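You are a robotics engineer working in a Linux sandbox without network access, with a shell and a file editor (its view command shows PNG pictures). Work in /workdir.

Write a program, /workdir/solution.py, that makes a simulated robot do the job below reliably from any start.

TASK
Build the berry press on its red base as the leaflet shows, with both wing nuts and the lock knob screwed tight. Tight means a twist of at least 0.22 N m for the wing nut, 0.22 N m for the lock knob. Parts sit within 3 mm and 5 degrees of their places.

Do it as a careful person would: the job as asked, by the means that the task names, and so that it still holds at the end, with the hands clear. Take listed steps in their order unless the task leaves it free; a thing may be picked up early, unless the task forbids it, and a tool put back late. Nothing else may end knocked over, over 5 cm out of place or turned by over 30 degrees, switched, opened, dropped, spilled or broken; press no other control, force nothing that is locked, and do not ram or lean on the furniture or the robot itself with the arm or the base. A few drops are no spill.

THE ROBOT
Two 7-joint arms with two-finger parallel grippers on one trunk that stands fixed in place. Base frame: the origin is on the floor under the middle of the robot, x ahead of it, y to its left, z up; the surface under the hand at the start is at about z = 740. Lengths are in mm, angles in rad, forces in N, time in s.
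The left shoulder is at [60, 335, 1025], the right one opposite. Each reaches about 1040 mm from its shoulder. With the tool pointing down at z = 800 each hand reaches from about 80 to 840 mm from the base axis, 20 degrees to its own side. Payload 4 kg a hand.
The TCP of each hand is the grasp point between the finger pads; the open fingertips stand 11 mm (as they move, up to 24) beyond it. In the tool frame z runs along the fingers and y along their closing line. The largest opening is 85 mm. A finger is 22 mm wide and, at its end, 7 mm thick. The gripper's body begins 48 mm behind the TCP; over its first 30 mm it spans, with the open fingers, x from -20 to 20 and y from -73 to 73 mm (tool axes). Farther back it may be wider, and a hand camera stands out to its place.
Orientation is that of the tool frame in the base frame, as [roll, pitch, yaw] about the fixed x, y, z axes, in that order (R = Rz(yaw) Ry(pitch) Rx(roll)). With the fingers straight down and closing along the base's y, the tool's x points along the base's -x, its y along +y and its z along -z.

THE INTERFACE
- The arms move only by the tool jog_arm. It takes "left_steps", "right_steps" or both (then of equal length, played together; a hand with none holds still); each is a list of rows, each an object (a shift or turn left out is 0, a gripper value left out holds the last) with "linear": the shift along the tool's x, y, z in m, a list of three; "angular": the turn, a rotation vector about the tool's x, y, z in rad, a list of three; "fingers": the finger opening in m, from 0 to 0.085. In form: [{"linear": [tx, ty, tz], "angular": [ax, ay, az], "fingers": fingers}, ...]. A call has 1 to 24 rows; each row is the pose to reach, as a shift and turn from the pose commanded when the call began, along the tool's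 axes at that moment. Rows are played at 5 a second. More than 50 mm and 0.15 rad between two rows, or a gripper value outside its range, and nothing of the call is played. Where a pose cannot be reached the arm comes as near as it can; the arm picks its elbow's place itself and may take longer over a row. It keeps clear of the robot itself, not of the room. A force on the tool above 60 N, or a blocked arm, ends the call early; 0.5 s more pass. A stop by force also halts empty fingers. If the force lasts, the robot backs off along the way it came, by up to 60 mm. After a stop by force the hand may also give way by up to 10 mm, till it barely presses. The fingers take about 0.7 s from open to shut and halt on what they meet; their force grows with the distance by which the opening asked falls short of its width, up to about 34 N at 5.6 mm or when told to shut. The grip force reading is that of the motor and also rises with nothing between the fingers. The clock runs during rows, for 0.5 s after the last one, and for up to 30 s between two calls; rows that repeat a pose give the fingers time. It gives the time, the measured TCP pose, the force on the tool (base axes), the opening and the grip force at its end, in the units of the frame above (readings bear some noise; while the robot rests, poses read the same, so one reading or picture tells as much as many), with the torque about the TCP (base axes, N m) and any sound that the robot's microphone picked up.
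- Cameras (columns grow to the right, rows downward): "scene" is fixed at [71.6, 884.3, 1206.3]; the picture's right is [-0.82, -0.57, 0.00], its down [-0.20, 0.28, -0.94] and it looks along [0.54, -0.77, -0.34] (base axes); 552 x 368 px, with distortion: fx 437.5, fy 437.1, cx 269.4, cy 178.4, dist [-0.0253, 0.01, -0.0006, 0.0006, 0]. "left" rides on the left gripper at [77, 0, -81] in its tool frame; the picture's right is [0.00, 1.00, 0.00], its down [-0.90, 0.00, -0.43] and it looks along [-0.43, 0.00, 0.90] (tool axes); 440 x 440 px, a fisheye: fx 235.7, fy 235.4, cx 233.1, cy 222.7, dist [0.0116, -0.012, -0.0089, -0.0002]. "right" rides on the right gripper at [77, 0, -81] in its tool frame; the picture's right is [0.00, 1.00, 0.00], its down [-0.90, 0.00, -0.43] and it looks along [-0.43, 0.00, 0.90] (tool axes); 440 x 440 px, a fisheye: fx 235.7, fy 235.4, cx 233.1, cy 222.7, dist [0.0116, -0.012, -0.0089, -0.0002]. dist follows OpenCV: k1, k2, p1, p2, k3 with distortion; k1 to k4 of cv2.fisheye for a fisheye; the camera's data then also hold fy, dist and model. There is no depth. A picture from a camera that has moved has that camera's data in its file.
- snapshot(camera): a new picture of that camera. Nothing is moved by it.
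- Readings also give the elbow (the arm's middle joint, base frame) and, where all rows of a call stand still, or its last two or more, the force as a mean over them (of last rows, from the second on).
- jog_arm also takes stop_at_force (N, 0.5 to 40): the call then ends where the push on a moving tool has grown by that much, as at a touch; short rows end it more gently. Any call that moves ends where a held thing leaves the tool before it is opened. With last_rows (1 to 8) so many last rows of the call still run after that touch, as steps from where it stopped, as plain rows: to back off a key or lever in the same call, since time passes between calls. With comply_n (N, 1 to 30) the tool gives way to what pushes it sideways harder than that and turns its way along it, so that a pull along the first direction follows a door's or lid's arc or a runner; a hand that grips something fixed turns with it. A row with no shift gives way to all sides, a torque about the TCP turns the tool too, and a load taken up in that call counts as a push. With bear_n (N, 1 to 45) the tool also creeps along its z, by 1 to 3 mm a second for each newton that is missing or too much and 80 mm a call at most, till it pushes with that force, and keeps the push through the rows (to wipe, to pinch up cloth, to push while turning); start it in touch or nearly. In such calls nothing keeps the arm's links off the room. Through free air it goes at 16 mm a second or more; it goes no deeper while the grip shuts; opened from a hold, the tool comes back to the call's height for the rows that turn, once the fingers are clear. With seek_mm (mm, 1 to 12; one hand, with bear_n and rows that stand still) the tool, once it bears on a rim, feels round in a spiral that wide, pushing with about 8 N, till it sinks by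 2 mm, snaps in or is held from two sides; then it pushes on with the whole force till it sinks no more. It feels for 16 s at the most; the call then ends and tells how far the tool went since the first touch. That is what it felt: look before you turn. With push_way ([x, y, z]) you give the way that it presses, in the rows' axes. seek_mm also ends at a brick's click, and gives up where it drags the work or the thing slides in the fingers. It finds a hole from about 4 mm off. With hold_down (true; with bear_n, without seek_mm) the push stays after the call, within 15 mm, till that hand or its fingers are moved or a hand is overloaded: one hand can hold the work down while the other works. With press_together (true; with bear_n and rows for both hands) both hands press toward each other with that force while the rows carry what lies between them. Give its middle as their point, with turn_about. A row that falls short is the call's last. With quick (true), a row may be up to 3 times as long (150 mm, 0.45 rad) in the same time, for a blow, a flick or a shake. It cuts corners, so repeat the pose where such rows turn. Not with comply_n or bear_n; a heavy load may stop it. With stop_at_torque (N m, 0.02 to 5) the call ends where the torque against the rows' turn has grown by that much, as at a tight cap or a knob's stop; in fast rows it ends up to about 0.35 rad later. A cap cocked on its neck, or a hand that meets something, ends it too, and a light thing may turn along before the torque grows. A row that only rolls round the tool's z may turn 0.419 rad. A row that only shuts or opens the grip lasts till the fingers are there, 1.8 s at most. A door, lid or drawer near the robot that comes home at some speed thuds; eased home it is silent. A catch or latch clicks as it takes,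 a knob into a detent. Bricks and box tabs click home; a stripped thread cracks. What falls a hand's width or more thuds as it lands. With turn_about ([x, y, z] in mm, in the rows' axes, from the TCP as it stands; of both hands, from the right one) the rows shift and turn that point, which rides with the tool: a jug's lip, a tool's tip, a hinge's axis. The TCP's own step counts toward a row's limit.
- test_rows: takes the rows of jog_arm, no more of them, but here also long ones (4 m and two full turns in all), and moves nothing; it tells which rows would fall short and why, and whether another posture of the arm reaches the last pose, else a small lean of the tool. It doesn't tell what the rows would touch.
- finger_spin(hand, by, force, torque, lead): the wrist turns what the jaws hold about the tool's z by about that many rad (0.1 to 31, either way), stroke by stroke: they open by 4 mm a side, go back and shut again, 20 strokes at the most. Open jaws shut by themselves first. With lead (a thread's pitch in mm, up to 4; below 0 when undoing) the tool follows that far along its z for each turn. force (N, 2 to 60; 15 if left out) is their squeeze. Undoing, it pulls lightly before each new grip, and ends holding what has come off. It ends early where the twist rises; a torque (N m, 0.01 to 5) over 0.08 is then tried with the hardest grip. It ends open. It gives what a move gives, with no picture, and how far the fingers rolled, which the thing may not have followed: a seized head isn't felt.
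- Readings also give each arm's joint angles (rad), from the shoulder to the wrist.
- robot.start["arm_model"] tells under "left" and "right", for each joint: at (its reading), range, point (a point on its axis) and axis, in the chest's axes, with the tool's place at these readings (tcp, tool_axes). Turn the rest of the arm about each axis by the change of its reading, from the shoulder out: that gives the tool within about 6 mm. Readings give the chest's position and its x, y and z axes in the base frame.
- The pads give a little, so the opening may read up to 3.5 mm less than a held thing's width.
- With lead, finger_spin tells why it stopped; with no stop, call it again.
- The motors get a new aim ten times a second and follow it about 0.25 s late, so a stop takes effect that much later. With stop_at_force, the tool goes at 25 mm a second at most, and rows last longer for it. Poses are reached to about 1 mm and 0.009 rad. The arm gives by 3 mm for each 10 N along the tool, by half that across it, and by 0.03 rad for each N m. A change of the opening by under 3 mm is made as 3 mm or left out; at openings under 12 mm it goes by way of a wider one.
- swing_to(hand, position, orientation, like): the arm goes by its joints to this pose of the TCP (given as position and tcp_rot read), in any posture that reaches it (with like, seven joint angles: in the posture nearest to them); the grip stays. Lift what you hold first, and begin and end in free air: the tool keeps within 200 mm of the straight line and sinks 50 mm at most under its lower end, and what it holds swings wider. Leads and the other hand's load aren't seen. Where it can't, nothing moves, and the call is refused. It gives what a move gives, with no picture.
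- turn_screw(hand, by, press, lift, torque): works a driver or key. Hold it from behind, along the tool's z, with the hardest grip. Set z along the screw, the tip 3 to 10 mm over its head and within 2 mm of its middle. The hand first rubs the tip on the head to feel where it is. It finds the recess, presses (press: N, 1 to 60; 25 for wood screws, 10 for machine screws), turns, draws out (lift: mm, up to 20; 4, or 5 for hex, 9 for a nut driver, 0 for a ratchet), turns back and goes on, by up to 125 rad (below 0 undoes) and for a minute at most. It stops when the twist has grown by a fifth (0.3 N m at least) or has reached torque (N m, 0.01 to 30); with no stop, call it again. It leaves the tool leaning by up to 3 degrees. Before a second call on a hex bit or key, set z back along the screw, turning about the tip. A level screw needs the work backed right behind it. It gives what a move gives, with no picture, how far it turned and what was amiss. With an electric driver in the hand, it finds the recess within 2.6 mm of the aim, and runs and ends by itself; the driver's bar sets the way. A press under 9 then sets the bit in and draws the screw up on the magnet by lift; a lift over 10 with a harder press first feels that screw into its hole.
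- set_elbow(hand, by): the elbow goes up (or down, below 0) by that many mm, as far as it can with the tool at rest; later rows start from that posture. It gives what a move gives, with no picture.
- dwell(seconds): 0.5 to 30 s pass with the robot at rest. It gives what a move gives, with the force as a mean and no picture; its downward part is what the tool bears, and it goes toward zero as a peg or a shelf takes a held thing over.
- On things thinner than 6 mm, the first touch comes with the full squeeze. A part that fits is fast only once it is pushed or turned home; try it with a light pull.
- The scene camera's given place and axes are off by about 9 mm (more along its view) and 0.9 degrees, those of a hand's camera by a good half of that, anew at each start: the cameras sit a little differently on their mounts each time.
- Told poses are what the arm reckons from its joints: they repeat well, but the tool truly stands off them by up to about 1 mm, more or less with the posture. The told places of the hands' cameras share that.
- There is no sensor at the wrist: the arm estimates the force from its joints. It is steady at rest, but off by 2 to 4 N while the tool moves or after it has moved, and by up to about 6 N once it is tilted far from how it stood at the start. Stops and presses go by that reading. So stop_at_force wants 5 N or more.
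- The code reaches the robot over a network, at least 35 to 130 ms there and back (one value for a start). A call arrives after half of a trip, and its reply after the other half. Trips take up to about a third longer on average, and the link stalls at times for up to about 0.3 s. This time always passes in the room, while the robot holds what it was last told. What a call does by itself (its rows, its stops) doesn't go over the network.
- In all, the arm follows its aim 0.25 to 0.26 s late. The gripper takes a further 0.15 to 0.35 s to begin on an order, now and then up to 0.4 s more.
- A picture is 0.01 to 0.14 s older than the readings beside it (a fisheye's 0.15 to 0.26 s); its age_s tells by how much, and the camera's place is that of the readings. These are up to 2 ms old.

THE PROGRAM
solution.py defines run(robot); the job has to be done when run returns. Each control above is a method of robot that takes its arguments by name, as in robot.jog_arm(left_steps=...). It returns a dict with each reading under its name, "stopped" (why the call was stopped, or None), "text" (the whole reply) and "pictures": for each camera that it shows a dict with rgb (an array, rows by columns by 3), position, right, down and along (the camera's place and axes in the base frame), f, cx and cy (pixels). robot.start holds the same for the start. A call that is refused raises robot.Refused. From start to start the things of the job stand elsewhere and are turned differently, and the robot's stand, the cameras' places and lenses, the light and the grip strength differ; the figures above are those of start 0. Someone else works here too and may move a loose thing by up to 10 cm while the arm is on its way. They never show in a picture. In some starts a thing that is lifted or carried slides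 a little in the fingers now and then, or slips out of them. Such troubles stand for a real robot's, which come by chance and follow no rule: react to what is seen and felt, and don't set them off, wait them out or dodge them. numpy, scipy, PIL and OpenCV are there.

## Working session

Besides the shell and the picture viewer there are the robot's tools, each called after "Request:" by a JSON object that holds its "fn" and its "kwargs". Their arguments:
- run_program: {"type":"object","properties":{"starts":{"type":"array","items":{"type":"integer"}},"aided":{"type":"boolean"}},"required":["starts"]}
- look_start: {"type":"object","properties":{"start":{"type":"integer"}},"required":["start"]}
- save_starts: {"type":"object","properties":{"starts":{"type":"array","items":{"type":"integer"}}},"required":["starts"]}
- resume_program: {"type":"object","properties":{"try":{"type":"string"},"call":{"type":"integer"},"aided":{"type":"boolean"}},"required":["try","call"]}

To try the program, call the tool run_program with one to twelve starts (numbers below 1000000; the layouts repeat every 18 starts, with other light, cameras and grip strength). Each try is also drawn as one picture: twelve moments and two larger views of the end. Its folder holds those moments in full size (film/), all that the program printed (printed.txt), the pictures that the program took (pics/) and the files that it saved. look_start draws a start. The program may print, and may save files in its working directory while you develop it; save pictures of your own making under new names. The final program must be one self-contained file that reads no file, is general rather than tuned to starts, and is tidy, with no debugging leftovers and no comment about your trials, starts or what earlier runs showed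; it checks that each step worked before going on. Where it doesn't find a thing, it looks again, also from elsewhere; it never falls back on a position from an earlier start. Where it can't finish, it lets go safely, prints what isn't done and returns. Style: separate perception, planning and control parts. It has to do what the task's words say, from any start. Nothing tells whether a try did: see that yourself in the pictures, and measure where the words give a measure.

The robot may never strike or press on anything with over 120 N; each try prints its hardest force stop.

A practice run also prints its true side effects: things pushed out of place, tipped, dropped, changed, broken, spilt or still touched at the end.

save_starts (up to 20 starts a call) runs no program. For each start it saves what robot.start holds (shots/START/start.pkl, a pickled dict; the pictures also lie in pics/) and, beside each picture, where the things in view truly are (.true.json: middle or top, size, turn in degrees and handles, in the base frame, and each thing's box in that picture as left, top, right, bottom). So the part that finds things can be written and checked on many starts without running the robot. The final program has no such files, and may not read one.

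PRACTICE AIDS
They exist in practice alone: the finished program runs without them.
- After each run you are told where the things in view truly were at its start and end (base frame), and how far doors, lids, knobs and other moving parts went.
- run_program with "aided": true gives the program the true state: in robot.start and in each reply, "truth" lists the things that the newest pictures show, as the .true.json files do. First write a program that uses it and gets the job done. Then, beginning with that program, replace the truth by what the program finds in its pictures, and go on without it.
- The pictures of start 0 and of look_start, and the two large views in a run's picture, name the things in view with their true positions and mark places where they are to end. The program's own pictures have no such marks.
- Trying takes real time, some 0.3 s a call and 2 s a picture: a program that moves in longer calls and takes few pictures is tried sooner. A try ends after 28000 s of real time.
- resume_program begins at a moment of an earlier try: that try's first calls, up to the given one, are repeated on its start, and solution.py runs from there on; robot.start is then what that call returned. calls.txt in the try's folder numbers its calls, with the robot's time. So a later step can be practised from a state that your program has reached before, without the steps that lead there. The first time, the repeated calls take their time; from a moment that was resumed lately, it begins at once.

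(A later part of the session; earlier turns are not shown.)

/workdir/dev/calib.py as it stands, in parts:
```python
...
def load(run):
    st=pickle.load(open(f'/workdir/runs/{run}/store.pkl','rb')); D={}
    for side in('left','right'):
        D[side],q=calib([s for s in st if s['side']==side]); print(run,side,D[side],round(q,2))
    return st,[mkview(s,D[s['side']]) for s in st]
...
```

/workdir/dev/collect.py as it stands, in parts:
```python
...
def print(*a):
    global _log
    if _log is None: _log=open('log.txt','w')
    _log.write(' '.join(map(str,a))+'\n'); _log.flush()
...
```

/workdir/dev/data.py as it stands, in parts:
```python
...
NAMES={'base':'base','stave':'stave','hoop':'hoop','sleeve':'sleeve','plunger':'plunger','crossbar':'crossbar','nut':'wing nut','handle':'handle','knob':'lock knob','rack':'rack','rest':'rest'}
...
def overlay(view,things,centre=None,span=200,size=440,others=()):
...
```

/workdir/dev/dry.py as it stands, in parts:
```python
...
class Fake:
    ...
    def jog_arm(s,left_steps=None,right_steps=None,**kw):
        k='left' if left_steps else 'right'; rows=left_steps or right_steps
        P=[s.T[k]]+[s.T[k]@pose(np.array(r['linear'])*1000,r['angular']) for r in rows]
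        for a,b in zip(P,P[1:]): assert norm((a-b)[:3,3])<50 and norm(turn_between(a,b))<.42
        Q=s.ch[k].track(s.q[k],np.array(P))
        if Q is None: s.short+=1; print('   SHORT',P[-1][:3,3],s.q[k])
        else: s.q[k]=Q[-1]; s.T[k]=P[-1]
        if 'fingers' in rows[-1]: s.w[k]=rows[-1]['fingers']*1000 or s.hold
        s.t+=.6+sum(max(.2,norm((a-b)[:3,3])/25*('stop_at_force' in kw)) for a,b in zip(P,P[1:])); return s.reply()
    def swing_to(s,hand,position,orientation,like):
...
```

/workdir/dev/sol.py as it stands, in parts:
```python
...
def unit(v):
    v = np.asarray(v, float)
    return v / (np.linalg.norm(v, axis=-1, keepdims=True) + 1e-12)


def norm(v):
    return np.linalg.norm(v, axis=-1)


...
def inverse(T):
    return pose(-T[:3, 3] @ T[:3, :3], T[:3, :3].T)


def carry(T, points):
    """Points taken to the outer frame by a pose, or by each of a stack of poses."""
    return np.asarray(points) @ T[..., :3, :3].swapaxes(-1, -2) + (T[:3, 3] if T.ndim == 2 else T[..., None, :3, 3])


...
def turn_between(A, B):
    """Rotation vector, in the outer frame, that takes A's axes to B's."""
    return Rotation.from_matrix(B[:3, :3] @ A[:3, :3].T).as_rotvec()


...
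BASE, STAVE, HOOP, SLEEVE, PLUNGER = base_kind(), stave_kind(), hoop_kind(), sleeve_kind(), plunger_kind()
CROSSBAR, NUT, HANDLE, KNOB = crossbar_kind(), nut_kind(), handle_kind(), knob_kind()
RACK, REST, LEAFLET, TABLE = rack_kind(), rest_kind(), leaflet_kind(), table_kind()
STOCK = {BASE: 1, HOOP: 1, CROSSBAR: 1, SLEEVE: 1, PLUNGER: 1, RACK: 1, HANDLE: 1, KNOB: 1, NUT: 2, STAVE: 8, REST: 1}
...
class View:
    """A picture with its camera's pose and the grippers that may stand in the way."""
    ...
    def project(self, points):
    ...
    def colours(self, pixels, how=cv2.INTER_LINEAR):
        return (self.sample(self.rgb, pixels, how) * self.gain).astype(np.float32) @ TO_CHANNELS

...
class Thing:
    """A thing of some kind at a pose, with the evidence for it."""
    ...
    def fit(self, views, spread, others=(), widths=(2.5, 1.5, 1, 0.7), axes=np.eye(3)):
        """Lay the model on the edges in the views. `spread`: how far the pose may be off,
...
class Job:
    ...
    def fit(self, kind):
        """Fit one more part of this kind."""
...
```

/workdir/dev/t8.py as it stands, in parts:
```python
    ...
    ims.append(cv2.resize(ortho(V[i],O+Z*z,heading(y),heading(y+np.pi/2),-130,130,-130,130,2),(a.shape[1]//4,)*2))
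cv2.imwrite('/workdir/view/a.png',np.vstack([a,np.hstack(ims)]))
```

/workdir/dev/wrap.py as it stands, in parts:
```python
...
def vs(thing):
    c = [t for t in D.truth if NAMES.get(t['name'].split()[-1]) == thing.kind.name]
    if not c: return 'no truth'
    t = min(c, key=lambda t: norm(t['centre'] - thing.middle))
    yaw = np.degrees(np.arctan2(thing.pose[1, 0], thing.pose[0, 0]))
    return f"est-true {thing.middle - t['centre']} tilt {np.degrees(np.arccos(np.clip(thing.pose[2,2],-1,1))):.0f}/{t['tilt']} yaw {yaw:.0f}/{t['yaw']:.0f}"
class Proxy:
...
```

```bash
cd /workdir; tail -n +151 runs/009_start5/log.txt | cut -c1-170| grep -v STATE | tail -12; for s in 1 11 1014; do echo == $s; grep -E "FETCH|MISHAP|SEARCH|SET|seated|STUCK|missing" runs/009_start$s/log.txt | sed 's/slide \[0. 0. 0.\]//; s/est-true//; s/ yaw.*//' | cut -c1-130; done
```

```text
[643 1077s]  in hand score 0.52 shown 0.83 moved [-0.3  0.3  0.8] turn [ 0.6 -0.5 -0.2] est-true [ 0.7  1.  -0.6] tilt 1/0 yaw 177/-3
[643 1077s]  press [574.6 -28.3 963.7] est-true [0.6 0.7 0.7] tilt 0/0 yaw -3/177
[646 1082s]  release at [575.2 -28.1 994.4] tool tilt 12 F [-0.4 -0.6 -0.1]
[652 1088s]  seated? est-true [-0.4  0.6  0.5] tilt 0/0 yaw 177/-3
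[652 1088s] FETCH lock knob at [811.7 377.5 754. ] left tilt 12 w 30 cost 1.1 direct True slide [0. 0. 0.]
[657 1100s]  confirm moved 0.7 turn 0.0 no truth
[667 1113s]  in hand score 0.80 shown 0.82 moved [-2.8  0.4  4.4] turn [  1.7 -14.5   0.6] no truth
[671 1118s]  in hand score 0.75 shown 0.82 moved [ 0.5  0.  -0.6] turn [ 0.1 -0.4  0. ] no truth
[671 1118s]  press [573.1 -28.8 963.7] est-true [-0.9  0.2  0.7] tilt 0/0 yaw -3/177
[674 1122s]  release at [ 571.2  -30.3 1024.9] tool tilt 27 F [1.  0.5 0.3]
[680 1129s]  seated? no truth
[680 1129s] END cpu 79
== 1
[45 62s]  missing {}
[45 62s] FETCH stave at [556.6 228.6 769.6] left tilt 20 w 36 cost 2.1 direct True 
[77 125s]  seated?  [-0.6 -0.3  0.5] tilt 0/180
[77 125s] FETCH stave at [622.2 537.9 746. ] left tilt 38 w 36 cost 2.2 direct True 
[119 199s]  seated?  [0.3 0.8 1.3] tilt 0/180
[119 199s] FETCH stave at [429.4 110.1 746. ] left tilt 20 w 36 cost 3.0 direct True 
[127 214s] MISHAP the grasp of the stave failed
[128 217s] SEARCH NEAR [428.7 109.8 746. ]
[137 228s]  missing {}
[137 228s] FETCH stave at [591.4 162.1 746. ] left tilt 20 w 36 cost 2.7 direct True 
[146 245s] MISHAP the grasp of the stave failed
[147 247s] SEARCH NEAR [591.7 161.1 746. ]
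[156 261s]  missing {}
[156 261s] FETCH stave at [592.  417.5 746. ] left tilt 20 w 36 cost 2.8 direct True 
[164 272s] MISHAP the grasp of the stave failed
[165 275s] SEARCH NEAR [587.9 418.5 746. ]
[174 287s]  missing {}
[174 287s] FETCH stave at [774.  440.4 746. ] left tilt 60 w 36 cost 2.4 direct True 
[210 347s]  seated?  [ 0.6 -1.1  0.6] tilt 0/0
[210 347s] FETCH stave at [783.8 185.1 746. ] left tilt 20 w 36 cost 2.9 direct True 
[242 390s]  seated?  [40.3 14.7  1. ] tilt 0/0
[242 390s] FETCH stave at [465.7 454.7 746. ] left tilt 20 w 36 cost 3.1 direct True 
[252 408s] MISHAP the stave did not come up
[253 410s] SEARCH NEAR [465.  453.8 761.5]
[263 423s]  missing {}
[263 423s] FETCH stave at [429.1 109.9 746. ] right tilt 38 w 36 cost 3.1 direct True 
[296 488s]  seated?  [-40.9 -16.4   0.6] tilt 0/180
[296 488s] FETCH stave at [465.8 454.2 746. ] left tilt 30 w 36 cost 3.8 direct True 
[344 577s]  seated?  [0.1 0.2 0.9] tilt 0/0
[344 577s] FETCH stave at [575.5 135.7 746. ] left tilt 20 w 36 cost 3.6 direct False 
[352 599s] MISHAP the grasp of the stave failed
[353 601s] SEARCH NEAR [575.2 138.9 746. ]
[362 613s]  missing {}
[362 613s] FETCH stave at [592.6 417.6 746. ] left tilt 30 w 36 cost 3.6 direct False 
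[376 637s] SET DOWN
[388 654s] FETCH stave at [569.3 496.5 797.5] left tilt 10 w 12 cost 1.2 direct True 
[420 707s]  seated?  [0.7 0.3 0.6] tilt 0/0
[420 707s] FETCH stave at [574.6 138.3 746. ] left tilt 20 w 36 cost 4.7 direct False 
[428 722s] MISHAP the grasp of the stave failed
[429 724s] SEARCH NEAR [574.4 137.4 746. ]
[439 740s]  missing {}
[439 740s] FETCH stave at [574.4 138.1 746. ] left tilt 30 w 36 cost 5.1 direct False 
[447 754s] MISHAP the grasp of the stave failed
[448 757s] SEARCH NEAR [575.  138.8 746. ]
[457 770s]  missing {}
[457 770s] FETCH stave at [574.6 138.3 746. ] left tilt 0 w 36 cost 6.1 direct False 
[464 782s] MISHAP the grasp of the stave failed
[465 785s] SEARCH NEAR [574.4 137.5 746. ]
[474 798s]  missing {}
[474 798s] FETCH stave at [574.5 137.9 746. ] left tilt 0 w 36 cost 6.3 direct False 
[481 810s] MISHAP the grasp of the stave failed
[482 812s] SEARCH NEAR [575.  138.9 746. ]
[491 825s]  missing {}
[491 825s] FETCH stave at [574.3 138.2 746. ] left tilt 30 w 36 cost 7.2 direct False 
[499 842s] MISHAP the grasp of the stave failed
[500 845s] SEARCH NEAR [575.2 139.  746. ]
[509 857s]  missing {}
[509 857s] FETCH stave at [574.7 138.5 746. ] left tilt 30 w 36 cost 7.5 direct False 
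[517 872s] MISHAP the grasp of the stave failed
[518 874s] SEARCH NEAR [574.5 137.2 746. ]
[528 890s]  missing {}
[528 890s] FETCH stave at [574.5 138.3 746. ] left tilt 20 w 36 cost 7.8 direct False 
[535 907s] MISHAP the grasp of the stave failed
[536 910s] SEARCH NEAR [574.5 137.6 746. ]
[546 926s]  missing {}
[546 926s] FETCH stave at [574.4 138.1 746. ] left tilt 30 w 36 cost 8.1 direct False 
[554 940s] MISHAP the grasp of the stave failed
[555 943s] SEARCH NEAR [575.  138.7 746. ]
[564 955s]  missing {}
[564 955s] FETCH stave at [574.6 138.4 746. ] left tilt 0 w 36 cost 9.3 direct False 
[572 975s] MISHAP the grasp of the stave failed
[573 978s] SEARCH NEAR [575.2 138.9 746. ]
[582 990s]  missing {}
[582 990s] FETCH stave at [574.6 138.2 746. ] left tilt 0 w 36 cost 10.1 direct False 
[590 1005s] MISHAP the grasp of the stave failed
[591 1008s] SEARCH NEAR [574.7 137.2 746. ]
[600 1020s]  missing {}
[600 1020s] STUCK a stave could not be fitted
== 11
[45 56s]  missing {}
[45 56s] FETCH stave at [785.3 231.2 768.1] left tilt 27 w 36 cost 1.1 direct True 
[78 120s]  seated?  [0.7 1.3 1.3] tilt 0/0
[78 120s] FETCH stave at [858.8 316.9 746. ] left tilt 30 w 36 cost 2.2 direct True 
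[111 167s]  seated?  [ 1.8 43.2 37.1] tilt 0/74
[111 167s] FETCH stave at [620.8  87.5 746. ] left tilt 30 w 36 cost 2.8 direct True 
[161 282s]  seated?  [0.4 1.1 1.6] tilt 0/180
[161 282s] FETCH stave at [578.4 332.5 746. ] right tilt 30 w 36 cost 2.9 direct True 
[170 301s] MISHAP the grasp of the stave failed
[171 304s] SEARCH NEAR [579.8 331.6 746. ]
[181 319s]  missing {}
[181 319s] FETCH stave at [477.4 345.6 746. ] left tilt 20 w 36 cost 3.4 direct True 
[232 419s]  seated?  [-0.9  0.   0.4] tilt 0/0
[232 419s] FETCH stave at [579.  332.4 746. ] right tilt 30 w 36 cost 3.5 direct True 
[237 433s] MISHAP the stave is not where it was
[237 433s] SEARCH NEAR [579.  332.4 746. ]
== 1014
[45 60s]  missing {}
[45 60s] FETCH crossbar at [ 459.5 -246.   793.1] right tilt 3 w 10 cost 1.6 direct True 
[81 137s]  seated?  [0.2 0.3 0.5] tilt 0/0
[81 137s] FETCH wing nut at [ 540.2 -492.8  749.2] right tilt 15 w 43.6 cost 4.2 direct True 
[96 158s] MISHAP halted on the way (stopped in row 11 (right hand): the held thing left the tool; the commanded pose is now the me
[97 160s] SEARCH NEAR [ 632.1 -374.5 1014.8]
[109 177s]  missing {'wing nut': 1}
[109 177s] FETCH wing nut at [ 726.6 -499.6  749.2] right tilt 0 w 43.6 cost 4.9 direct True 
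[119 196s] MISHAP the wing nut did not come up
[127 212s] MISHAP the wing nut has slipped out
[128 214s] SEARCH NEAR [763.8 -24.8 984.2]
[139 238s]  missing {'wing nut': 2}
[139 238s] SEARCH EVERYWHERE wing nut
[170 276s]  missing {}
[170 276s] FETCH wing nut at [ 594.1 -591.6  749.2] right tilt 15 w 43.6 cost 3.5 direct True 
[180 295s] MISHAP the grasp of the wing nut failed
[181 297s] SEARCH NEAR [ 593.8 -590.2  749.2]
[191 316s]  missing {'wing nut': 1}
[191 316s] FETCH wing nut at [ 722.1 -510.3  749.2] right tilt 0 w 43.6 cost 5.8 direct True 
[201 334s] MISHAP the grasp of the wing nut failed
[202 336s] SEARCH NEAR [ 721.9 -511.   749.2]
[211 348s]  missing {'wing nut': 1}
[211 348s] FETCH wing nut at [ 709.6 -502.1  749.2] right tilt 15 w 43.6 cost 3.7 direct True 
[221 365s] MISHAP the grasp of the wing nut failed
[222 369s] SEARCH NEAR [ 709.9 -503.   749.2]
[232 385s]  missing {'wing nut': 1}
[232 385s] FETCH wing nut at [ 705.5 -489.6  749.2] right tilt 15 w 43.6 cost 3.5 direct True 
[242 403s] MISHAP the grasp of the wing nut failed
[243 405s] SEARCH NEAR [ 705.4 -490.   749.2]
[254 426s]  missing {'wing nut': 1}
[254 426s] FETCH wing nut at [ 710.  -474.6  749.2] right tilt 15 w 43.6 cost 3.6 direct True 
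[264 443s] MISHAP the grasp of the wing nut failed
[265 446s] SEARCH NEAR [ 709.  -474.6  749.2]
[277 463s]  missing {'wing nut': 1}
[277 463s] SEARCH EVERYWHERE wing nut
[309 507s]  missing {}
[309 507s] STUCK a wing nut could not be fitted
```

```bash
cd /workdir; f(){ awk -v a=$2 -v b=$3 '$1>=a && $1<=b && $3!="dwell" && $3!="snapshot"' runs/009_start$1/calls.log | sed "s/jog_arm //; s/'stop_at_force'/saf/; s/stopped in row/STOP/; s/the force on the tool changed by as much as was asked/force/" | cut -c1-210; echo; }; f 1 123 127; f 1 142 146; f 1 160 164; f 1 246 252; f 1 459 464; f 1 228 242; f 11 97 111
```

```text
124 209.5  l 1 p[448.2 103.9 807.2] F[-1.1  0.4 -0.3] M[0.04, 0.05, -0.02] w49.6/0.0 q7 0.066 
125 211.6 {saf: 12} l 1 p[435.  107.7 771.5] F[ 0.1 -0.6  0.3] M[0.16, 0.11, 0.03] w49.6/0.2 q7 0.082 
126 212.8 {saf: 12} l 3 p[432.2 108.2 764.2] F[0.8 0.2 0.2] M[0.16, 0.38, 0.09] w49.6/0.0 q7 0.086 
127 213.9  l 3 p[432.4 108.2 764.5] F[0.8 0.1 0.3] M[0.17, 0.38, 0.09] w49.6/0.0 q7 0.086 

143 240.1  l 1 p[626.4 183.5 802.8] F[0.4 0.2 0. ] M[-0.03, 0.24, -0.02] w50.3/0.0 q7 -0.442 
144 242.2 {saf: 12} l 1 p[616.5 176.9 773.2] F[1.2 0.1 7.4] M[-0.04, 0.0, 0.09] w50.7/0.9 q7 -0.412 
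145 243.4 {saf: 12} l 3 p[618.4 173.1 771.5] F[ 5.1 -1.  13.8] M[-0.42, 0.05, 0.17] w52.4/4.4 q7 -0.405 
146 244.6  l 3 p[618.3 173.2 771.5] F[ 4.7 -1.1 13.6] M[-0.39, 0.02, 0.17] w52.0/4.6 q7 -0.405 

161 267.9  l 1 p[543.5 419.4 803.4] F[-0.6 -1.8  0.8] M[0.23, 0.02, 0.17] w50.3/0.0 q7 2.698 
162 270.0 {saf: 12} l 1 p[555.4 418.9 768.3] F[ 0.3 -0.8  1.5] M[0.16, 0.08, 0.2] w50.3/0.1 q7 2.646 
163 271.2 {saf: 12} l 3 p[557.4 418.7 763.2] F[-3.4 -1.5  7.2] M[0.28, 0.1, 0.35] w50.7/1.2 q7 2.632 
164 272.4  l 3 p[557.4 418.7 763.2] F[-3.5 -1.5  7.6] M[0.27, 0.11, 0.36] w50.7/0.9 q7 2.632 

247 400.3  l 1 p[519.2 498.9 810.2] F[ 0.4 -0.4  0.5] M[0.09, 0.11, -0.13] w50.0/0.1 q7 -0.291 
248 402.4 {saf: 12} l 1 p[509.5 490.5 774.8] F[0.7 1.3 1. ] M[-0.08, 0.19, 0.12] w50.0/0.1 q7 -0.29 
249 403.6 {saf: 12} l 3 p[507.6 489.4 768. ] F[-0.2  0.6  0.6] M[0.04, 0.22, 0.11] w50.0/0.1 q7 -0.288 
250 405.2  l 3 p[507.7 489.4 768.2] F[0.2 0.5 0.8] M[0.05, 0.26, 0.08] w36.0/36.1 q7 -0.288 
251 406.4  l 3 p[507.6 489.4 768.2] F[0.  0.6 0.8] M[0.04, 0.24, 0.09] w36.0/35.5 q7 -0.288 
252 407.9 {saf: 25} l 4 p[507.4 489.4 782.6] F[ 0.2 -0.5 -1.6] M[0.09, 0.29, -0.16] w0.0/27.9 q7 -0.29 STOP 4 (left hand): the held thing left the tool; the commanded pose is now the measured one

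462 779.4  l 1 p[603.9 156.5 809.3] F[0.8 0.4 0.2] M[-0.06, 0.32, -0.03] w50.0/0.0 q7 -0.862 
463 780.9 {saf: 12} l 1 p[604.7 156.9 802.4] F[0.  0.6 0.9] M[-0.22, 0.12, 0.09] w50.0/0.0 q7 -0.862 STOP 1 (left hand): force; the commanded pose now li
464 782.1  l 3 p[603.6 156.5 801.9] F[0.3 0.8 0.6] M[-0.15, 0.18, 0.01] w50.0/0.0 q7 -0.864 

229 373.4  l 1 p[ 627.3   91.9 1020.1] F[-0.4 -1.4  0.8] M[-0.08, 0.04, 0.19] w36.0/35.7 q7 -1.059 
230 377.6 {saf: 9} l 3 p[627.   91.6 928.4] F[ 0.  -2.7  0.5] M[0.06, 0.06, 0.16] w36.0/35.6 q7 -0.894 
234 380.9  l 2 p[626.9  94.1 917.3] F[ 0.1 -2.9  0.2] M[-0.17, 0.02, 0.0] w36.0/35.9 q7 -0.82 
235 382.9 {saf: 9} l 7 p[627.   93.9 904.6] F[ 1.2 -3.8  1.5] M[-0.28, -0.03, -0.04] w36.0/35.8 q7 -0.798 
236 383.9 {saf: 9} l 2 p[627.   93.9 900.5] F[ 0.5 -4.2  1.8] M[-0.16, -0.05, 0.19] w36.0/35.9 q7 -0.789 
237 385.6  l 3 p[627.2  94.2 900.4] F[-1.1 -3.1  1.1] M[0.05, 0.02, 0.25] w50.0/0.0 q7 -0.798 
238 387.1 {saf: 15} l 4 p[627.2 117.8 904.8] F[-0.8 -3.6 -1.4] M[-0.31, -0.01, 0.28] w50.0/0.0 q7 -0.81 
239 388.1  l 2 p[625.8 167.8 914.1] F[ 0.1 -2.7  0.5] M[-0.1, -0.02, 0.13] w50.0/0.0 q7 -0.836 

98 150.0  l 1 p[ 681.    -6.5 1015.4] F[ 0.9  0.9 -1.8] M[-0.17, -0.02, 0.17] w36.1/39.3 q7 -1.445 
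99 154.2 {saf: 9} l 3 p[681.6  -6.5 924. ] F[0.3 0.9 0.1] M[0.25, -0.06, 0.08] w36.1/39.6 q7 -1.286 
103 157.9  l 3 p[680.4  -1.2 905.3] F[ 0.4  1.9 -1.6] M[0.02, -0.09, 0.35] w36.1/40.0 q7 -0.93 
104 159.9 {saf: 9} l 7 p[680.2  -1.4 892.1] F[ 0.7  2.3 -2.1] M[-0.26, -0.13, 0.31] w36.1/39.4 q7 -0.927 
105 160.8 {saf: 9} l 2 p[680.2  -1.5 888.3] F[ 1.   2.  -1.2] M[-0.12, -0.18, 0.22] w36.1/40.1 q7 -0.922 
106 162.4  l 3 p[680.2  -1.5 888.3] F[ 0.9  2.1 -1.1] M[-0.18, -0.19, 0.23] w49.6/0.1 q7 -0.922 
107 163.9 {saf: 15} l 4 p[677.8  22.7 890.3] F[ 2.4  0.8 -1.5] M[-0.03, -0.18, -0.01] w49.6/0.0 q7 -0.925 
108 164.8  l 2 p[671.   72.2 894.5] F[ 1.6  1.3 -1.7] M[-0.23, 0.0, -0.08] w49.6/0.1 q7 -0.934 
```

```bash
cd /workdir; g(){ awk -v a=$2 -v b=$3 '{n=substr($1,2)+0} n>=a && n<=b' runs/009_start$1/log.txt | grep -E "in hand|release|press|confirm" | cut -c1-170; echo; }; g 1 211 242; g 1 264 296; g 11 79 111; g 11 112 161; g 11 182 232;  g 1014 82 127; tail -30 runs/009_start11/log.txt | grep -A1 "solution.py" | grep -v File | grep -v "^--" | head -12; tail -4 runs/009_start11/calls.log | cut -c1-250
```

```text
[214 354s]  confirm moved 0.7 turn 0.1 est-true [-0.6 -1.3  0. ] tilt 90/90 yaw 126/125
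[224 366s]  in hand score 0.56 shown 0.91 moved [0.1 0.4 0.3] turn [ 0.3 -0.   0. ] est-true [-0.6 -0.6 -0.3] tilt 90/90 yaw -33/-148
[228 372s]  in hand score 0.74 shown 0.89 moved [-0.7  0.1  0.1] turn [-0.7  1.5 -0.2] est-true [-0.1 -0.4  2.2] tilt 2/180 yaw 91/-89
[233 380s]  in hand score 0.68 shown 0.88 moved [-0.5  0.5 -3.5] turn [0.5 7.6 1.4] est-true [1.1 2.6 3. ] tilt 8/179 yaw 90/-90
[233 380s]  press [627.8  -0.3 849.3] est-true [-0.2 -1.3  0.3] tilt 0/0 yaw 0/0
[236 384s]  release at [627.3  66.9 851. ] tool tilt 79 F [ 0.5 -4.2  1.8]

[268 436s]  confirm moved 0.6 turn 0.2 est-true [-0.5  0.2  0. ] tilt 90/90 yaw 162/-19
[278 448s]  in hand score 0.49 shown 0.89 moved [1.1 0.7 2.7] turn [-0.5 -0.4 -0.3] est-true [-1.3  0.3 -0.7] tilt 90/90 yaw 39/154
[282 456s]  in hand score 0.56 shown 0.89 moved [0.2 0.  0.3] turn [0.1 2.8 0.1] est-true [-0.3  0.8  0.4] tilt 3/0 yaw -90/90
[287 464s]  in hand score 0.42 shown 0.89 moved [ 0.8  0.3 -2.2] turn [-0.7  6.1  0.4] est-true [-1.4 -1.3  1.1] tilt 6/3 yaw -89/90
[287 464s]  press [626.8   2.6 849.1] est-true [-1.2  0.6  0.1] tilt 0/0 yaw 0/0
[290 482s]  release at [626.5 -45.5 825.4] tool tilt 61 F [-0.5 -3.4  0. ]

[83 131s]  confirm moved 0.2 turn 0.1 est-true [-0.3 -0.3 -0. ] tilt 90/90 yaw -165/148
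[93 142s]  in hand score 0.60 shown 0.84 moved [-0.6  0.8 -0.3] turn [ 0.1 -0.1  0.6] est-true [ 0.3 -0.  -0.1] tilt 90/90 yaw -46/-157
[97 149s]  in hand score 0.78 shown 0.82 moved [-1.4  0.   0.3] turn [0.1 3.1 0. ] est-true [ 1.1 -1.2  1.1] tilt 3/0 yaw 94/-86
[102 156s]  in hand score 0.42 shown 0.65 moved [  1.7   1.  -10. ] turn [ 2.4 22.3  3.9] est-true [0.3 8.3 3.9] tilt 22/3 yaw 90/-86
[102 156s]  press [675.4 -90.3 849.5] est-true [ 0.4 -0.3  0.5] tilt 0/0 yaw -87/-86
[105 161s]  release at [683.6 -32.8 851.2] tool tilt 85 F [ 1.   2.  -1.2]

[119 185s]  confirm moved 1.1 turn 0.1 est-true [-0.2 -0.2  0. ] tilt 90/90 yaw -70/-11
[129 196s]  in hand score 0.52 shown 0.86 moved [ 0.8  0.3 -0.4] turn [1.  0.2 0.4] est-true [-0.5 -0.3  0.4] tilt 90/90 yaw -161/116
[133 203s]  in hand score 0.71 shown 0.92 moved [-1.  -0.1  0.2] turn [0.9 1.7 0.2] est-true [-0.2  0.7  0.6] tilt 2/180 yaw -178/4
[138 210s]  in hand score 0.62 shown 0.89 moved [ 0.1  0.  -1.5] turn [-2.5  5.5 -1.7] est-true [-1.3  0.2  1.9] tilt 5/178 yaw -174/5
[138 210s]  press [676.2 -89.2 849.7] est-true [1.2 0.8 0.7] tilt 0/0 yaw -87/-86
[145 234s]  in hand score 0.72 shown 0.88 moved [ 0.3  0.2 -1.9] turn [-0.4 -1.4  0.1] est-true [-0.6  0.6  1.6] tilt 2/176 yaw -175/3
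[145 234s]  press [676.  -89.1 849.9] est-true [1.  0.9 0.9] tilt 0/0 yaw -87/-86
[152 256s]  in hand score 0.59 shown 0.81 moved [-1.6 -0.5 -6.7] turn [-4.4  2.9 -2. ] est-true [-5.3 -0.3  6. ] tilt 3/177 yaw -172/2
[152 256s]  press [676.1 -89.3 850. ] est-true [1.1 0.7 1. ] tilt 0/0 yaw -87/-86
[155 275s]  release at [624.6 -92.3 847.7] tool tilt 70 F [-0.7 -0.9  1.3]

[185 330s]  confirm moved 1.0 turn 0.2 est-true [-0.6 -0.5  0. ] tilt 90/90 yaw 159/-176
[195 342s]  in hand score 0.78 shown 0.84 moved [ 0.1  0.2 -0.8] turn [ 0.4 -0.4  0.4] est-true [-0.7 -0.   0.8] tilt 91/90 yaw -54/124
[203 355s]  in hand score 0.74 shown 0.83 moved [0.1 0.1 0.2] turn [ 0.1  0.2 -0.2] est-true [-1.4 -0.1 -0.4] tilt 0/0 yaw 138/-42
[208 362s]  in hand score 0.66 shown 0.91 moved [-3.4 -0.   0.4] turn [ 0.4 -3.4  0.2] est-true [-1.3  1.2 -3.8] tilt 4/0 yaw 139/-42
[208 362s]  press [674.9 -90.  849. ] est-true [-0.1 -0.  -0. ] tilt 0/0 yaw -86/-86
[216 386s]  in hand score 0.65 shown 0.91 moved [-0.   0.1 -1.8] turn [ 0.2 -1.9 -0.1] est-true [-1.   0.6 -3.6] tilt 2/2 yaw 140/-39
[216 386s]  press [674.9 -90.2 849. ] est-true [-0.1 -0.2 -0. ] tilt 0/0 yaw -86/-86
[223 409s]  in hand score 0.68 shown 0.91 moved [ 0.6 -0.  -4.1] turn [-0.5 -3.5  0.1] est-true [-0.9  0.3 -3. ] tilt 4/2 yaw 138/-42
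[223 409s]  press [675.  -90.2 849. ] est-true [-0.  -0.2 -0. ] tilt 0/0 yaw -86/-86
[226 413s]  release at [641.8 -49.6 842.1] tool tilt 78 F [-0.6  1.2 -1.5]

[85 144s]  confirm moved 1.1 turn 0.0 est-true [-0.4  1.1  0.2] tilt 90/90 yaw -14/-14
[95 155s]  in hand score 0.58 shown 0.98 moved [-0.1  0.5 -2.8] turn [-0.4 -1.4  0.5] est-true [-0.3  1.1  0.3] tilt 92/90 yaw 166/-14
[113 187s]  confirm moved 0.8 turn 1.7 est-true [-0.1  0.8  0.2] tilt 90/90 yaw -1/-1

    return old(*a, **k)
    views = self.around(spot, 320, 3)
    shots += self.visit(way)
    self.crew.travel(way.arm, way.tool, way.posture, fingers=85)
    self.follow(arm, goal, posture, onward, fingers)
    if not (arm.play(path, fingers) and all(arm.swing(*stop) for stop in stops)):
    self.read(self.robot.jog_arm(**{f'{self.side}_steps': rows}, **options))
    reply = getattr(s.r, name)(**kw)
241 440.9 jog_arm  r 21 p[476.5 233.8 905.8] F[ 0.3 -0.1  0.9] M[-0.16, 0.18, 0.06] w85.1/0.0 q7 0.129 
242 441.9 dwell {'seconds': 0.5}  
243 441.9 snapshot {'camera': 'right'}  
244 447.0 jog_arm  r 18 p[ 300.2 -335.5 1084.4] F[0.  0.3 1.2] M[-0.17, 0.26, 0.18] w85.1/0.1 q7 -0.012 
```

```bash
cd /workdir; cat > dev/lk.py <<'EOF'
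from data import *
import sol
from sol import *
KINDS={k.name:k for k in [*STOCK,LEAFLET,TABLE]}
def looks(run):
    d=glob.glob(f'/workdir/runs/{run}')[0]; out=[]
    with open(d+'/looks.pkl','rb') as f:
        while True:
            try: L=pickle.load(f)
            except EOFError: break
            v=View.__new__(View); v.__dict__.update(L['view']); v.rgb=cv2.imdecode(v.rgb,1); L['view']=v
            L['things']=[Thing(KINDS[t[0]],t[1]) for t in L['things']]; out.append(L)
    return out
def true_of(L,kind,near):
    c=[t for t in L['truth'] if NAMES.get(t['name'].split()[-1])==kind.name]
    return min(c,key=lambda t:norm(t['centre']-near)) if c else None
def sheet(ims,cols,name):
    while len(ims)%cols: ims.append(0*ims[0])
    cv2.imwrite('/workdir/view/'+name+'.png',np.vstack([np.hstack(ims[i:i+cols]) for i in range(0,len(ims),cols)]))
def label(im,s): cv2.putText(im,str(s),(4,16),0,.5,(0,255,255),1,cv2.LINE_AA); return im
EOF
cat > dev/t20.py <<'EOF'
from lk import *
ims=[]
for run,calls in (('009_start1',(224,228,233)),('009_start11',(93,97,102))):
    Ls={L['call']:L for L in looks(run)}; k,held,w=Ls[calls[0]]['load']
    for c in calls:
        L=Ls[c]; t=Thing(STAVE,L['tool']@held); ims.append(label(overlay(L['view'],[t],t.middle,span=150,size=420),c))
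sheet(ims,3,'a')
EOF
cd dev; python3 t20.py
```

```text
(no output)
```

View /workdir/view/a.png

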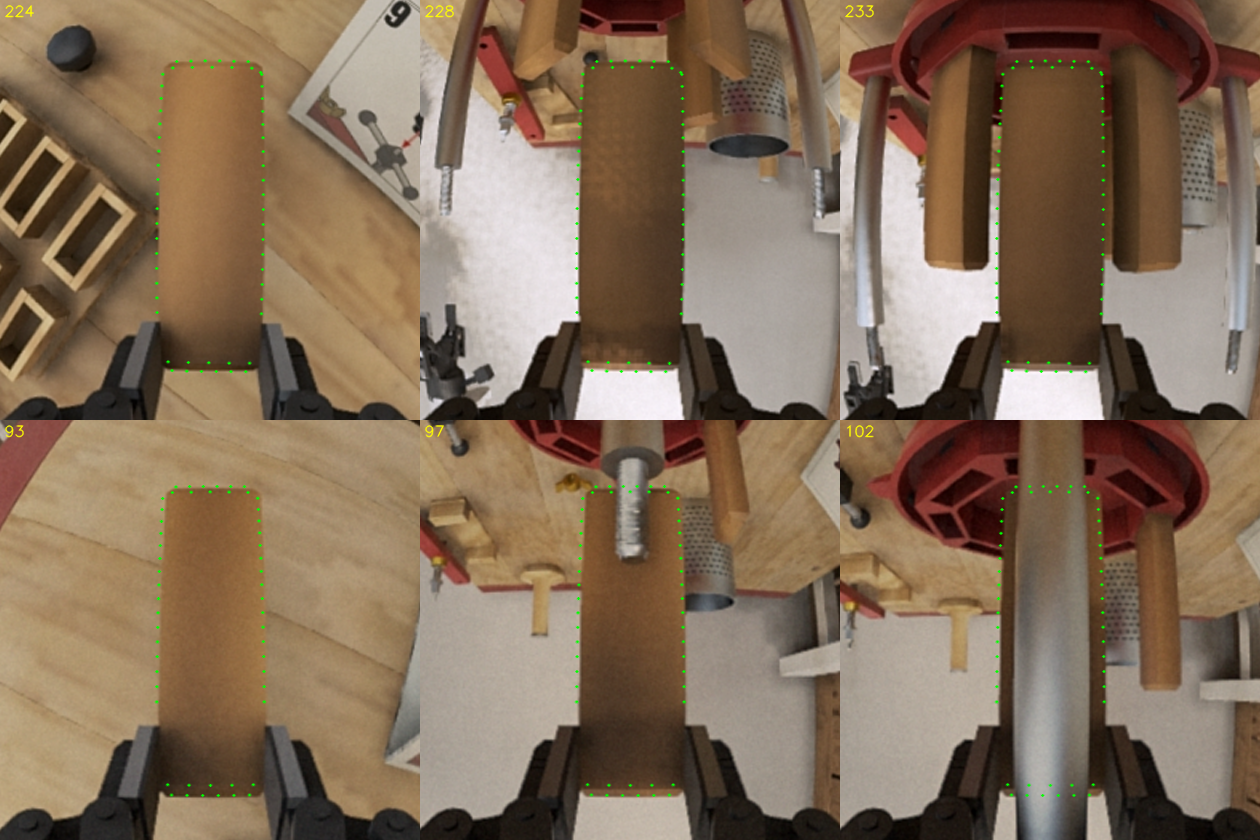

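```bash
cd /workdir/dev; cat > t21.py <<'EOF'
from lk import *
for run in sys.argv[1:]:
  for d in sorted(glob.glob(f'/workdir/runs/{run}')):
    first=None; o=[]
    for L in looks(d.split('/')[-1]):
        if not L['load']:
            if o: print(d[-9:],k,' '.join(o))
            first=None; o=[]; continue
        k,held,w=L['load']; kind=KINDS[k]; t=Thing(kind,L['tool']@held); tr=true_of(L,kind,t.middle)
        if tr is None: continue
        p=carry(inverse(L['tool']),np.array(tr['centre']))
        if first is None: first=carry(held,kind.middle); h0=held
        tl=np.degrees(np.arccos((L['tool']@h0)[2,2]))
        o.append(f"{L['call']}:{np.round(p-first).astype(int)}t{min(tl,180-tl):.0f}/{min(tr['tilt'],180-tr['tilt'])}".replace(' ',',').replace(',,',',').replace('[,','['))
EOF
python3 t21.py '009_*'
```

```text
09_start1 stave 59:[1,-1,1]t89/90 63:[2,-1,2]t1/4 68:[2,0,2]t4/0
09_start1 stave 94:[0,-1,1]t90/90 98:[1,0,3]t0/2 103:[2,0,3]t0/1 110:[1,-1,2]t2/4
09_start1 stave 192:[0,0,0]t90/90 196:[1,1,1]t0/0 201:[1,0,1]t1/1
09_start1 stave 224:[1,0,0]t90/90 228:[2,1,1]t0/0 233:[1,0,0]t1/1
09_start1 stave 278:[3,1,3]t90/90 282:[2,0,3]t0/0 287:[2,0,3]t3/3
09_start1 stave 311:[0,1,-1]t90/90 316:[0,1,-1]t0/0 321:[0,1,0]t1/1 328:[-1,0,-1]t2/3 335:[-4,0,4]t24/18
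09_start1 stave 376:[1,0,0]t90/90 380:[1,0,1]t3/3
09_start1 stave 402:[1,0,0]t1/0 406:[0,0,0]t3/2 411:[0,1,0]t2/2
start1014 crossbar 60:[0,0,1]t9/9 64:[0,1,0]t2/2 72:[2,1,0]t2/7
start1014 wing nut 95:[1,0,-3]t90/90
start1014 wing nut 127:[235,-24,-487]t0/90
9_start11 stave 59:[-1,0,1]t66/65 64:[-2,0,1]t3/3 69:[-1,0,2]t1/0
9_start11 stave 93:[-1,1,-1]t90/90 97:[0,0,-1]t0/0 102:[-1,1,-1]t3/3
9_start11 stave 129:[0,0,0]t90/90 133:[0,-1,0]t0/0 138:[1,0,0]t2/2 145:[1,0,-3]t8/4 152:[2,0,-3]t6/3
9_start11 stave 195:[1,0,0]t90/90 203:[1,-1,0]t1/0 208:[1,0,0]t0/0 216:[1,0,-2]t4/2 223:[1,0,-6]t5/2
09_start5 stave 59:[1,0,2]t79/78 63:[1,1,1]t2/1 68:[0,0,1]t2/1
09_start5 stave 91:[0,0,1]t90/90 96:[-1,0,1]t0/1 101:[0,0,1]t4/4
09_start5 stave 125:[0,0,0]t90/90 130:[-1,0,1]t1/0 135:[-2,0,1]t1/2
09_start5 stave 160:[2,1,-1]t90/90 164:[2,0,-1]t2/1 169:[2,0,-1]t4/3
09_start5 stave 193:[-2,0,0]t90/90 197:[-2,0,1]t0/0 202:[-2,0,1]t1/1
09_start5 stave 247:[0,0,0]t90/90 255:[1,0,0]t1/1
09_start5 stave 278:[0,0,0]t0/1 282:[1,1,1]t2/2 287:[0,1,1]t2/2
09_start5 stave 311:[0,0,0]t90/90 319:[1,0,0]t0/0
09_start5 stave 342:[0,-1,0]t0/0 346:[1,-1,0]t1/0 351:[0,0,-1]t1/0
09_start5 stave 375:[1,0,2]t90/90 379:[1,0,2]t89/90
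09_start5 stave 402:[1,0,0]t90/90 406:[1,-1,0]t2/2
09_start5 stave 429:[0,0,-1]t0/0 433:[0,0,-1]t4/4 438:[0,0,-1]t4/4 445:[1,0,-2]t7/6
09_start5 hoop 468:[0,-1,1]t0/0 472:[-1,0,0]t1/1
09_start5 sleeve 495:[0,0,0]t0/0 499:[0,-1,0]t0/0
09_start5 plunger 524:[2,0,-1]t0/0 529:[1,-1,0]t0/0
09_start5 crossbar 553:[0,0,1]t0/0 557:[1,0,1]t0/0
09_start5 wing nut 584:[0,0,0]t90/90 588:[0,0,0]t3/3
09_start5 wing nut 612:[0,0,0]t90/90 616:[1,0,0]t3/3
09_start5 handle 639:[0,0,0]t0/0 643:[0,0,0]t1/0
_start507 sleeve 60:[-2,0,0]t0/0 64:[-2,0,0]t1/1
_start507 plunger 88:[0,0,0]t0/0 92:[0,0,0]t1/1
_start507 crossbar 116:[1,0,1]t0/0 121:[0,-1,0]t0/0
_start507 handle 145:[0,0,0]t0/0 150:[1,1,1]t1/1
```

```bash
cd /workdir/dev; cat > t22.py <<'EOF'
from lk import *
def mk(power):
  def edges_near(self, points, tangents, reach):
        pixels = self.project(points)
        along = unit(self.project(points + 0.05 * tangents) - pixels)
        normal = along[:, ::-1] * [1, -1]
        steps = np.arange(-reach - 1.5, reach + 1.51, 0.5)
        spots = pixels[:, None, None] + normal[:, None, None] * steps[:, None, None] + along[:, None, None] * np.array([-1.2, 0, 1.2])[:, None]
        profile = self.colours(spots, cv2.INTER_CUBIC).mean(2)
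        light=(profile[:, 3:, 0] + profile[:, :-3, 0] + 30) / 110
        slope = norm(profile[:, 3:] - profile[:, :-3]) / light**power
        before, here, after = slope[:, :-2], slope[:, 1:-1], slope[:, 2:]
        peak = (here >= before) & (here > after)
        offset = steps[2:-3] + 0.25 + 0.25 * peak * (before - after) / np.minimum(before - 2 * here + after, -1e-6)
        here=here*light[:,1:-1]**(power-.5)
        return normal, offset, peak * here ** 2 / (here ** 2 + 64)
  return edges_near
rows=[]
for d in ('009_start1','009_start5','009_start11'):
    h0=None; n=0
    for L in looks(d):
        if not L['load'] or L['load'][0]!='stave': h0=None; n=0; continue
        if h0 is None: h0=L['load'][1]
        n+=1
        if n<=3: rows.append((d,n,L,h0))
for p in (.5,0,-.5):
    View.edges_near=mk(p); R={1:[],2:[],3:[]}
    for d,n,L,h0 in rows:
        T=L['tool']@h0; t=Thing(STAVE,T).fit([L['view']],[3,.6,3,.05,.12,.05],L['things'],(2,1.5,1,.7),L['tool'][:3,:3])
        s=Thing(STAVE,T).fit([L['view']],[1,.5,1,.008,.006,.008],L['things'],(2,1.5,1,.7),L['tool'][:3,:3])
        R[n].append(np.r_[(t.middle-carry(T,STAVE.middle))@L['tool'][:3,:3],np.degrees(turn_between(T,t.pose))@L['tool'][:3,:3],t.score,t.score-s.score])
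    for n in R: print(p,n,np.mean(R[n],0),np.std(R[n],0),np.max(R[n],0)[-1].round(2))
EOF
python3 t22.py
```

```text
0.5 1 [-0.29  0.47  0.18  0.44 -0.04  0.08  0.63  0.  ] [0.83 0.23 0.84 1.   1.33 0.41 0.1  0.02] 0.04
0.5 2 [-0.36  0.49  0.78  0.36  1.06  0.15  0.69  0.02] [1.05 0.17 1.66 0.52 1.44 0.39 0.09 0.04] 0.19
0.5 3 [-0.44  0.48  0.15 -0.07  0.98 -0.03  0.64  0.01] [0.91 0.27 1.58 0.87 2.17 0.63 0.18 0.03] 0.07
0 1 [-0.26  0.48  0.12  0.41  0.01  0.06  0.63 -0.  ] [0.77 0.21 0.76 1.01 1.17 0.42 0.1  0.03] 0.05
0 2 [-0.27  0.5   0.65  0.17  0.95  0.13  0.7   0.02] [0.97 0.18 1.5  1.03 1.37 0.39 0.09 0.04] 0.21
0 3 [-0.39  0.48  0.15 -0.04  0.75 -0.02  0.64  0.01] [0.77 0.25 1.35 0.78 1.73 0.58 0.18 0.02] 0.04
-0.5 1 [-0.22  0.49  0.08  0.29  0.08  0.03  0.63  0.  ] [0.76 0.21 0.73 0.78 1.07 0.36 0.1  0.02] 0.05
-0.5 2 [-0.31  0.49  0.47  0.27  0.93  0.15  0.7   0.01] [0.85 0.18 1.3  0.93 1.5  0.35 0.09 0.05] 0.22
-0.5 3 [-0.44  0.52  0.23 -0.14  0.72 -0.15  0.64  0.01] [0.84 0.19 1.11 0.8  1.13 0.63 0.18 0.01] 0.03
```

```bash
cd /workdir; f(){ awk -v a=$2 -v b=$3 '$1>=a && $1<=b && $3!="dwell" && $3!="snapshot"' runs/009_start$1/calls.log | sed "s/jog_arm //; s/'stop_at_force'/saf/; s/stopped in row/STOP/; s/the force on the tool changed by as much as was asked/force/; s/M\[[^]]*\]//; s/q7 [-0-9.]*//" | cut -c1-130; echo; }; f 1014 88 96; f 1014 116 120; f 1014 177 180; f 1014 198 201; f 1014 218 221; f 5 577 582; cd dev; cat > t20.py <<'EOF'
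from lk import *
ims=[]
for run,calls in (('009_start1014',(85,95,113,174)),('009_start5',(574,584,588,597))):
    Ls=looks(run)
    for c in calls:
        L=min(Ls,key=lambda L:abs(L['call']-c))
        t=Thing(NUT,L['tool']@L['load'][1]) if L['load'] else min((t for t in L['things'] if t.kind is NUT),key=lambda t:norm(t.middle-L['tool'][:3,3]))
        ims.append(label(overlay(L['view'],[t],t.middle,span=80,size=300),L['call']))
sheet(ims,4,'a')
EOF
python3 t20.py
```

```text
88 147.6 {saf: 12} r 3 p[ 536.7 -503.7  764.5] F[ 0.3  0.  -1.4]  w55.6/0.1  
89 149.3  r 3 p[ 536.7 -503.8  764.7] F[ 0.1 -0.1 -1.3]  w43.9/30.5  
90 150.5  r 3 p[ 536.7 -503.8  764.7] F[ 0.1  0.  -1.2]  w43.9/30.9  
91 151.9 {saf: 25} r 4 p[ 537.4 -503.6  780.1] F[ 0.   0.  -2.4]  w43.9/30.9  
92 152.8  r 2 p[ 537.  -504.3  828.3] F[ 0.3  0.7 -2. ]  w43.9/30.5  
96 157.9  r 24 p[ 634.7 -388.7 1027.6] F[ 1.  -0.1 -1.1]  w8.5/2.1  STOP 11 (right hand): the held thing left the tool; the comman

116 190.9 {saf: 12} r 3 p[ 725.5 -507.6  767.1] F[ 0.4  2.1 -0.9]  w56.0/0.0  
117 192.7  r 3 p[ 725.6 -507.6  767.5] F[ 0.3  2.1 -0.8]  w43.9/31.0  
118 193.8  r 3 p[ 725.6 -507.6  767.5] F[ 0.3  2.  -0.9]  w43.9/30.7  
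119 195.5 {saf: 25} r 4 p[ 725.8 -507.4  782.4] F[-0.4  0.9 -2.1]  w31.6/1.8  STOP 4 (right hand): the held thing left the tool; t
120 197.8 swing_to {'hand': 'right', 'position': [763.38, -526.03, 1033.45]} r 0 p[ 763.  -525.8 1032.6] F[ 0.7  2.3 -2.3]  w0.0/2

177 289.7 {saf: 12} r 3 p[ 581.2 -586.4  766.6] F[ 0.1  0.9 -2. ]  w56.0/0.0  
178 291.7  r 3 p[ 581.3 -586.2  766.7] F[ 0.6  1.5 -1.7]  w12.3/31.1  
179 292.9  r 3 p[ 581.3 -586.2  766.7] F[ 0.5  1.4 -1.9]  w12.3/30.3  
180 294.8  r 3 p[ 581.3 -586.2  766.7] F[ 0.5  1.3 -2. ]  w55.6/0.1  

198 329.0 {saf: 12} r 3 p[ 722.6 -519.   767.5] F[ 0.   1.2 -0.8]  w55.2/0.1  
199 330.9  r 3 p[ 722.6 -519.3  767.2] F[ 0.   1.4 -1. ]  w12.0/30.8  
200 332.1  r 3 p[ 722.6 -519.3  767.1] F[ 0.   1.4 -1. ]  w12.0/31.0  
201 333.9  r 3 p[ 721.9 -519.4  767.6] F[ 0.4  1.5 -1.7]  w56.0/0.0  

218 359.7 {saf: 12} r 3 p[ 703.  -513.5  766.8] F[-1.1  0.6 -1.1]  w56.0/0.0  
219 362.1  r 3 p[ 702.6 -513.7  767.3] F[-0.1  0.2 -1.8]  w12.3/30.7  
220 363.2  r 3 p[ 702.6 -513.7  767.3] F[ 0.   0.1 -1.7]  w12.3/31.0  
221 365.2  r 3 p[ 702.7 -513.6  767.3] F[ 0.1  0.2 -1.8]  w55.6/0.1  

577 984.2 {saf: 12} r 3 p[ 542.8 -321.2  766.7] F[-0.2  0.8 -0.3]  w55.6/0.0  
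578 985.9  r 3 p[ 542.5 -320.8  766.9] F[-0.9  0.5  0.4]  w44.1/42.2  
579 987.1  r 3 p[ 542.5 -320.8  766.9] F[-0.8  0.5  0.5]  w44.1/42.0  
580 988.5 {saf: 25} r 4 p[ 542.  -321.   781.6] F[-1.2 -0.2 -0.9]  w44.1/42.1  
581 989.5  r 2 p[ 541.8 -320.6  830.1] F[ 0.   0.4 -1. ]  w44.1/42.0  
```

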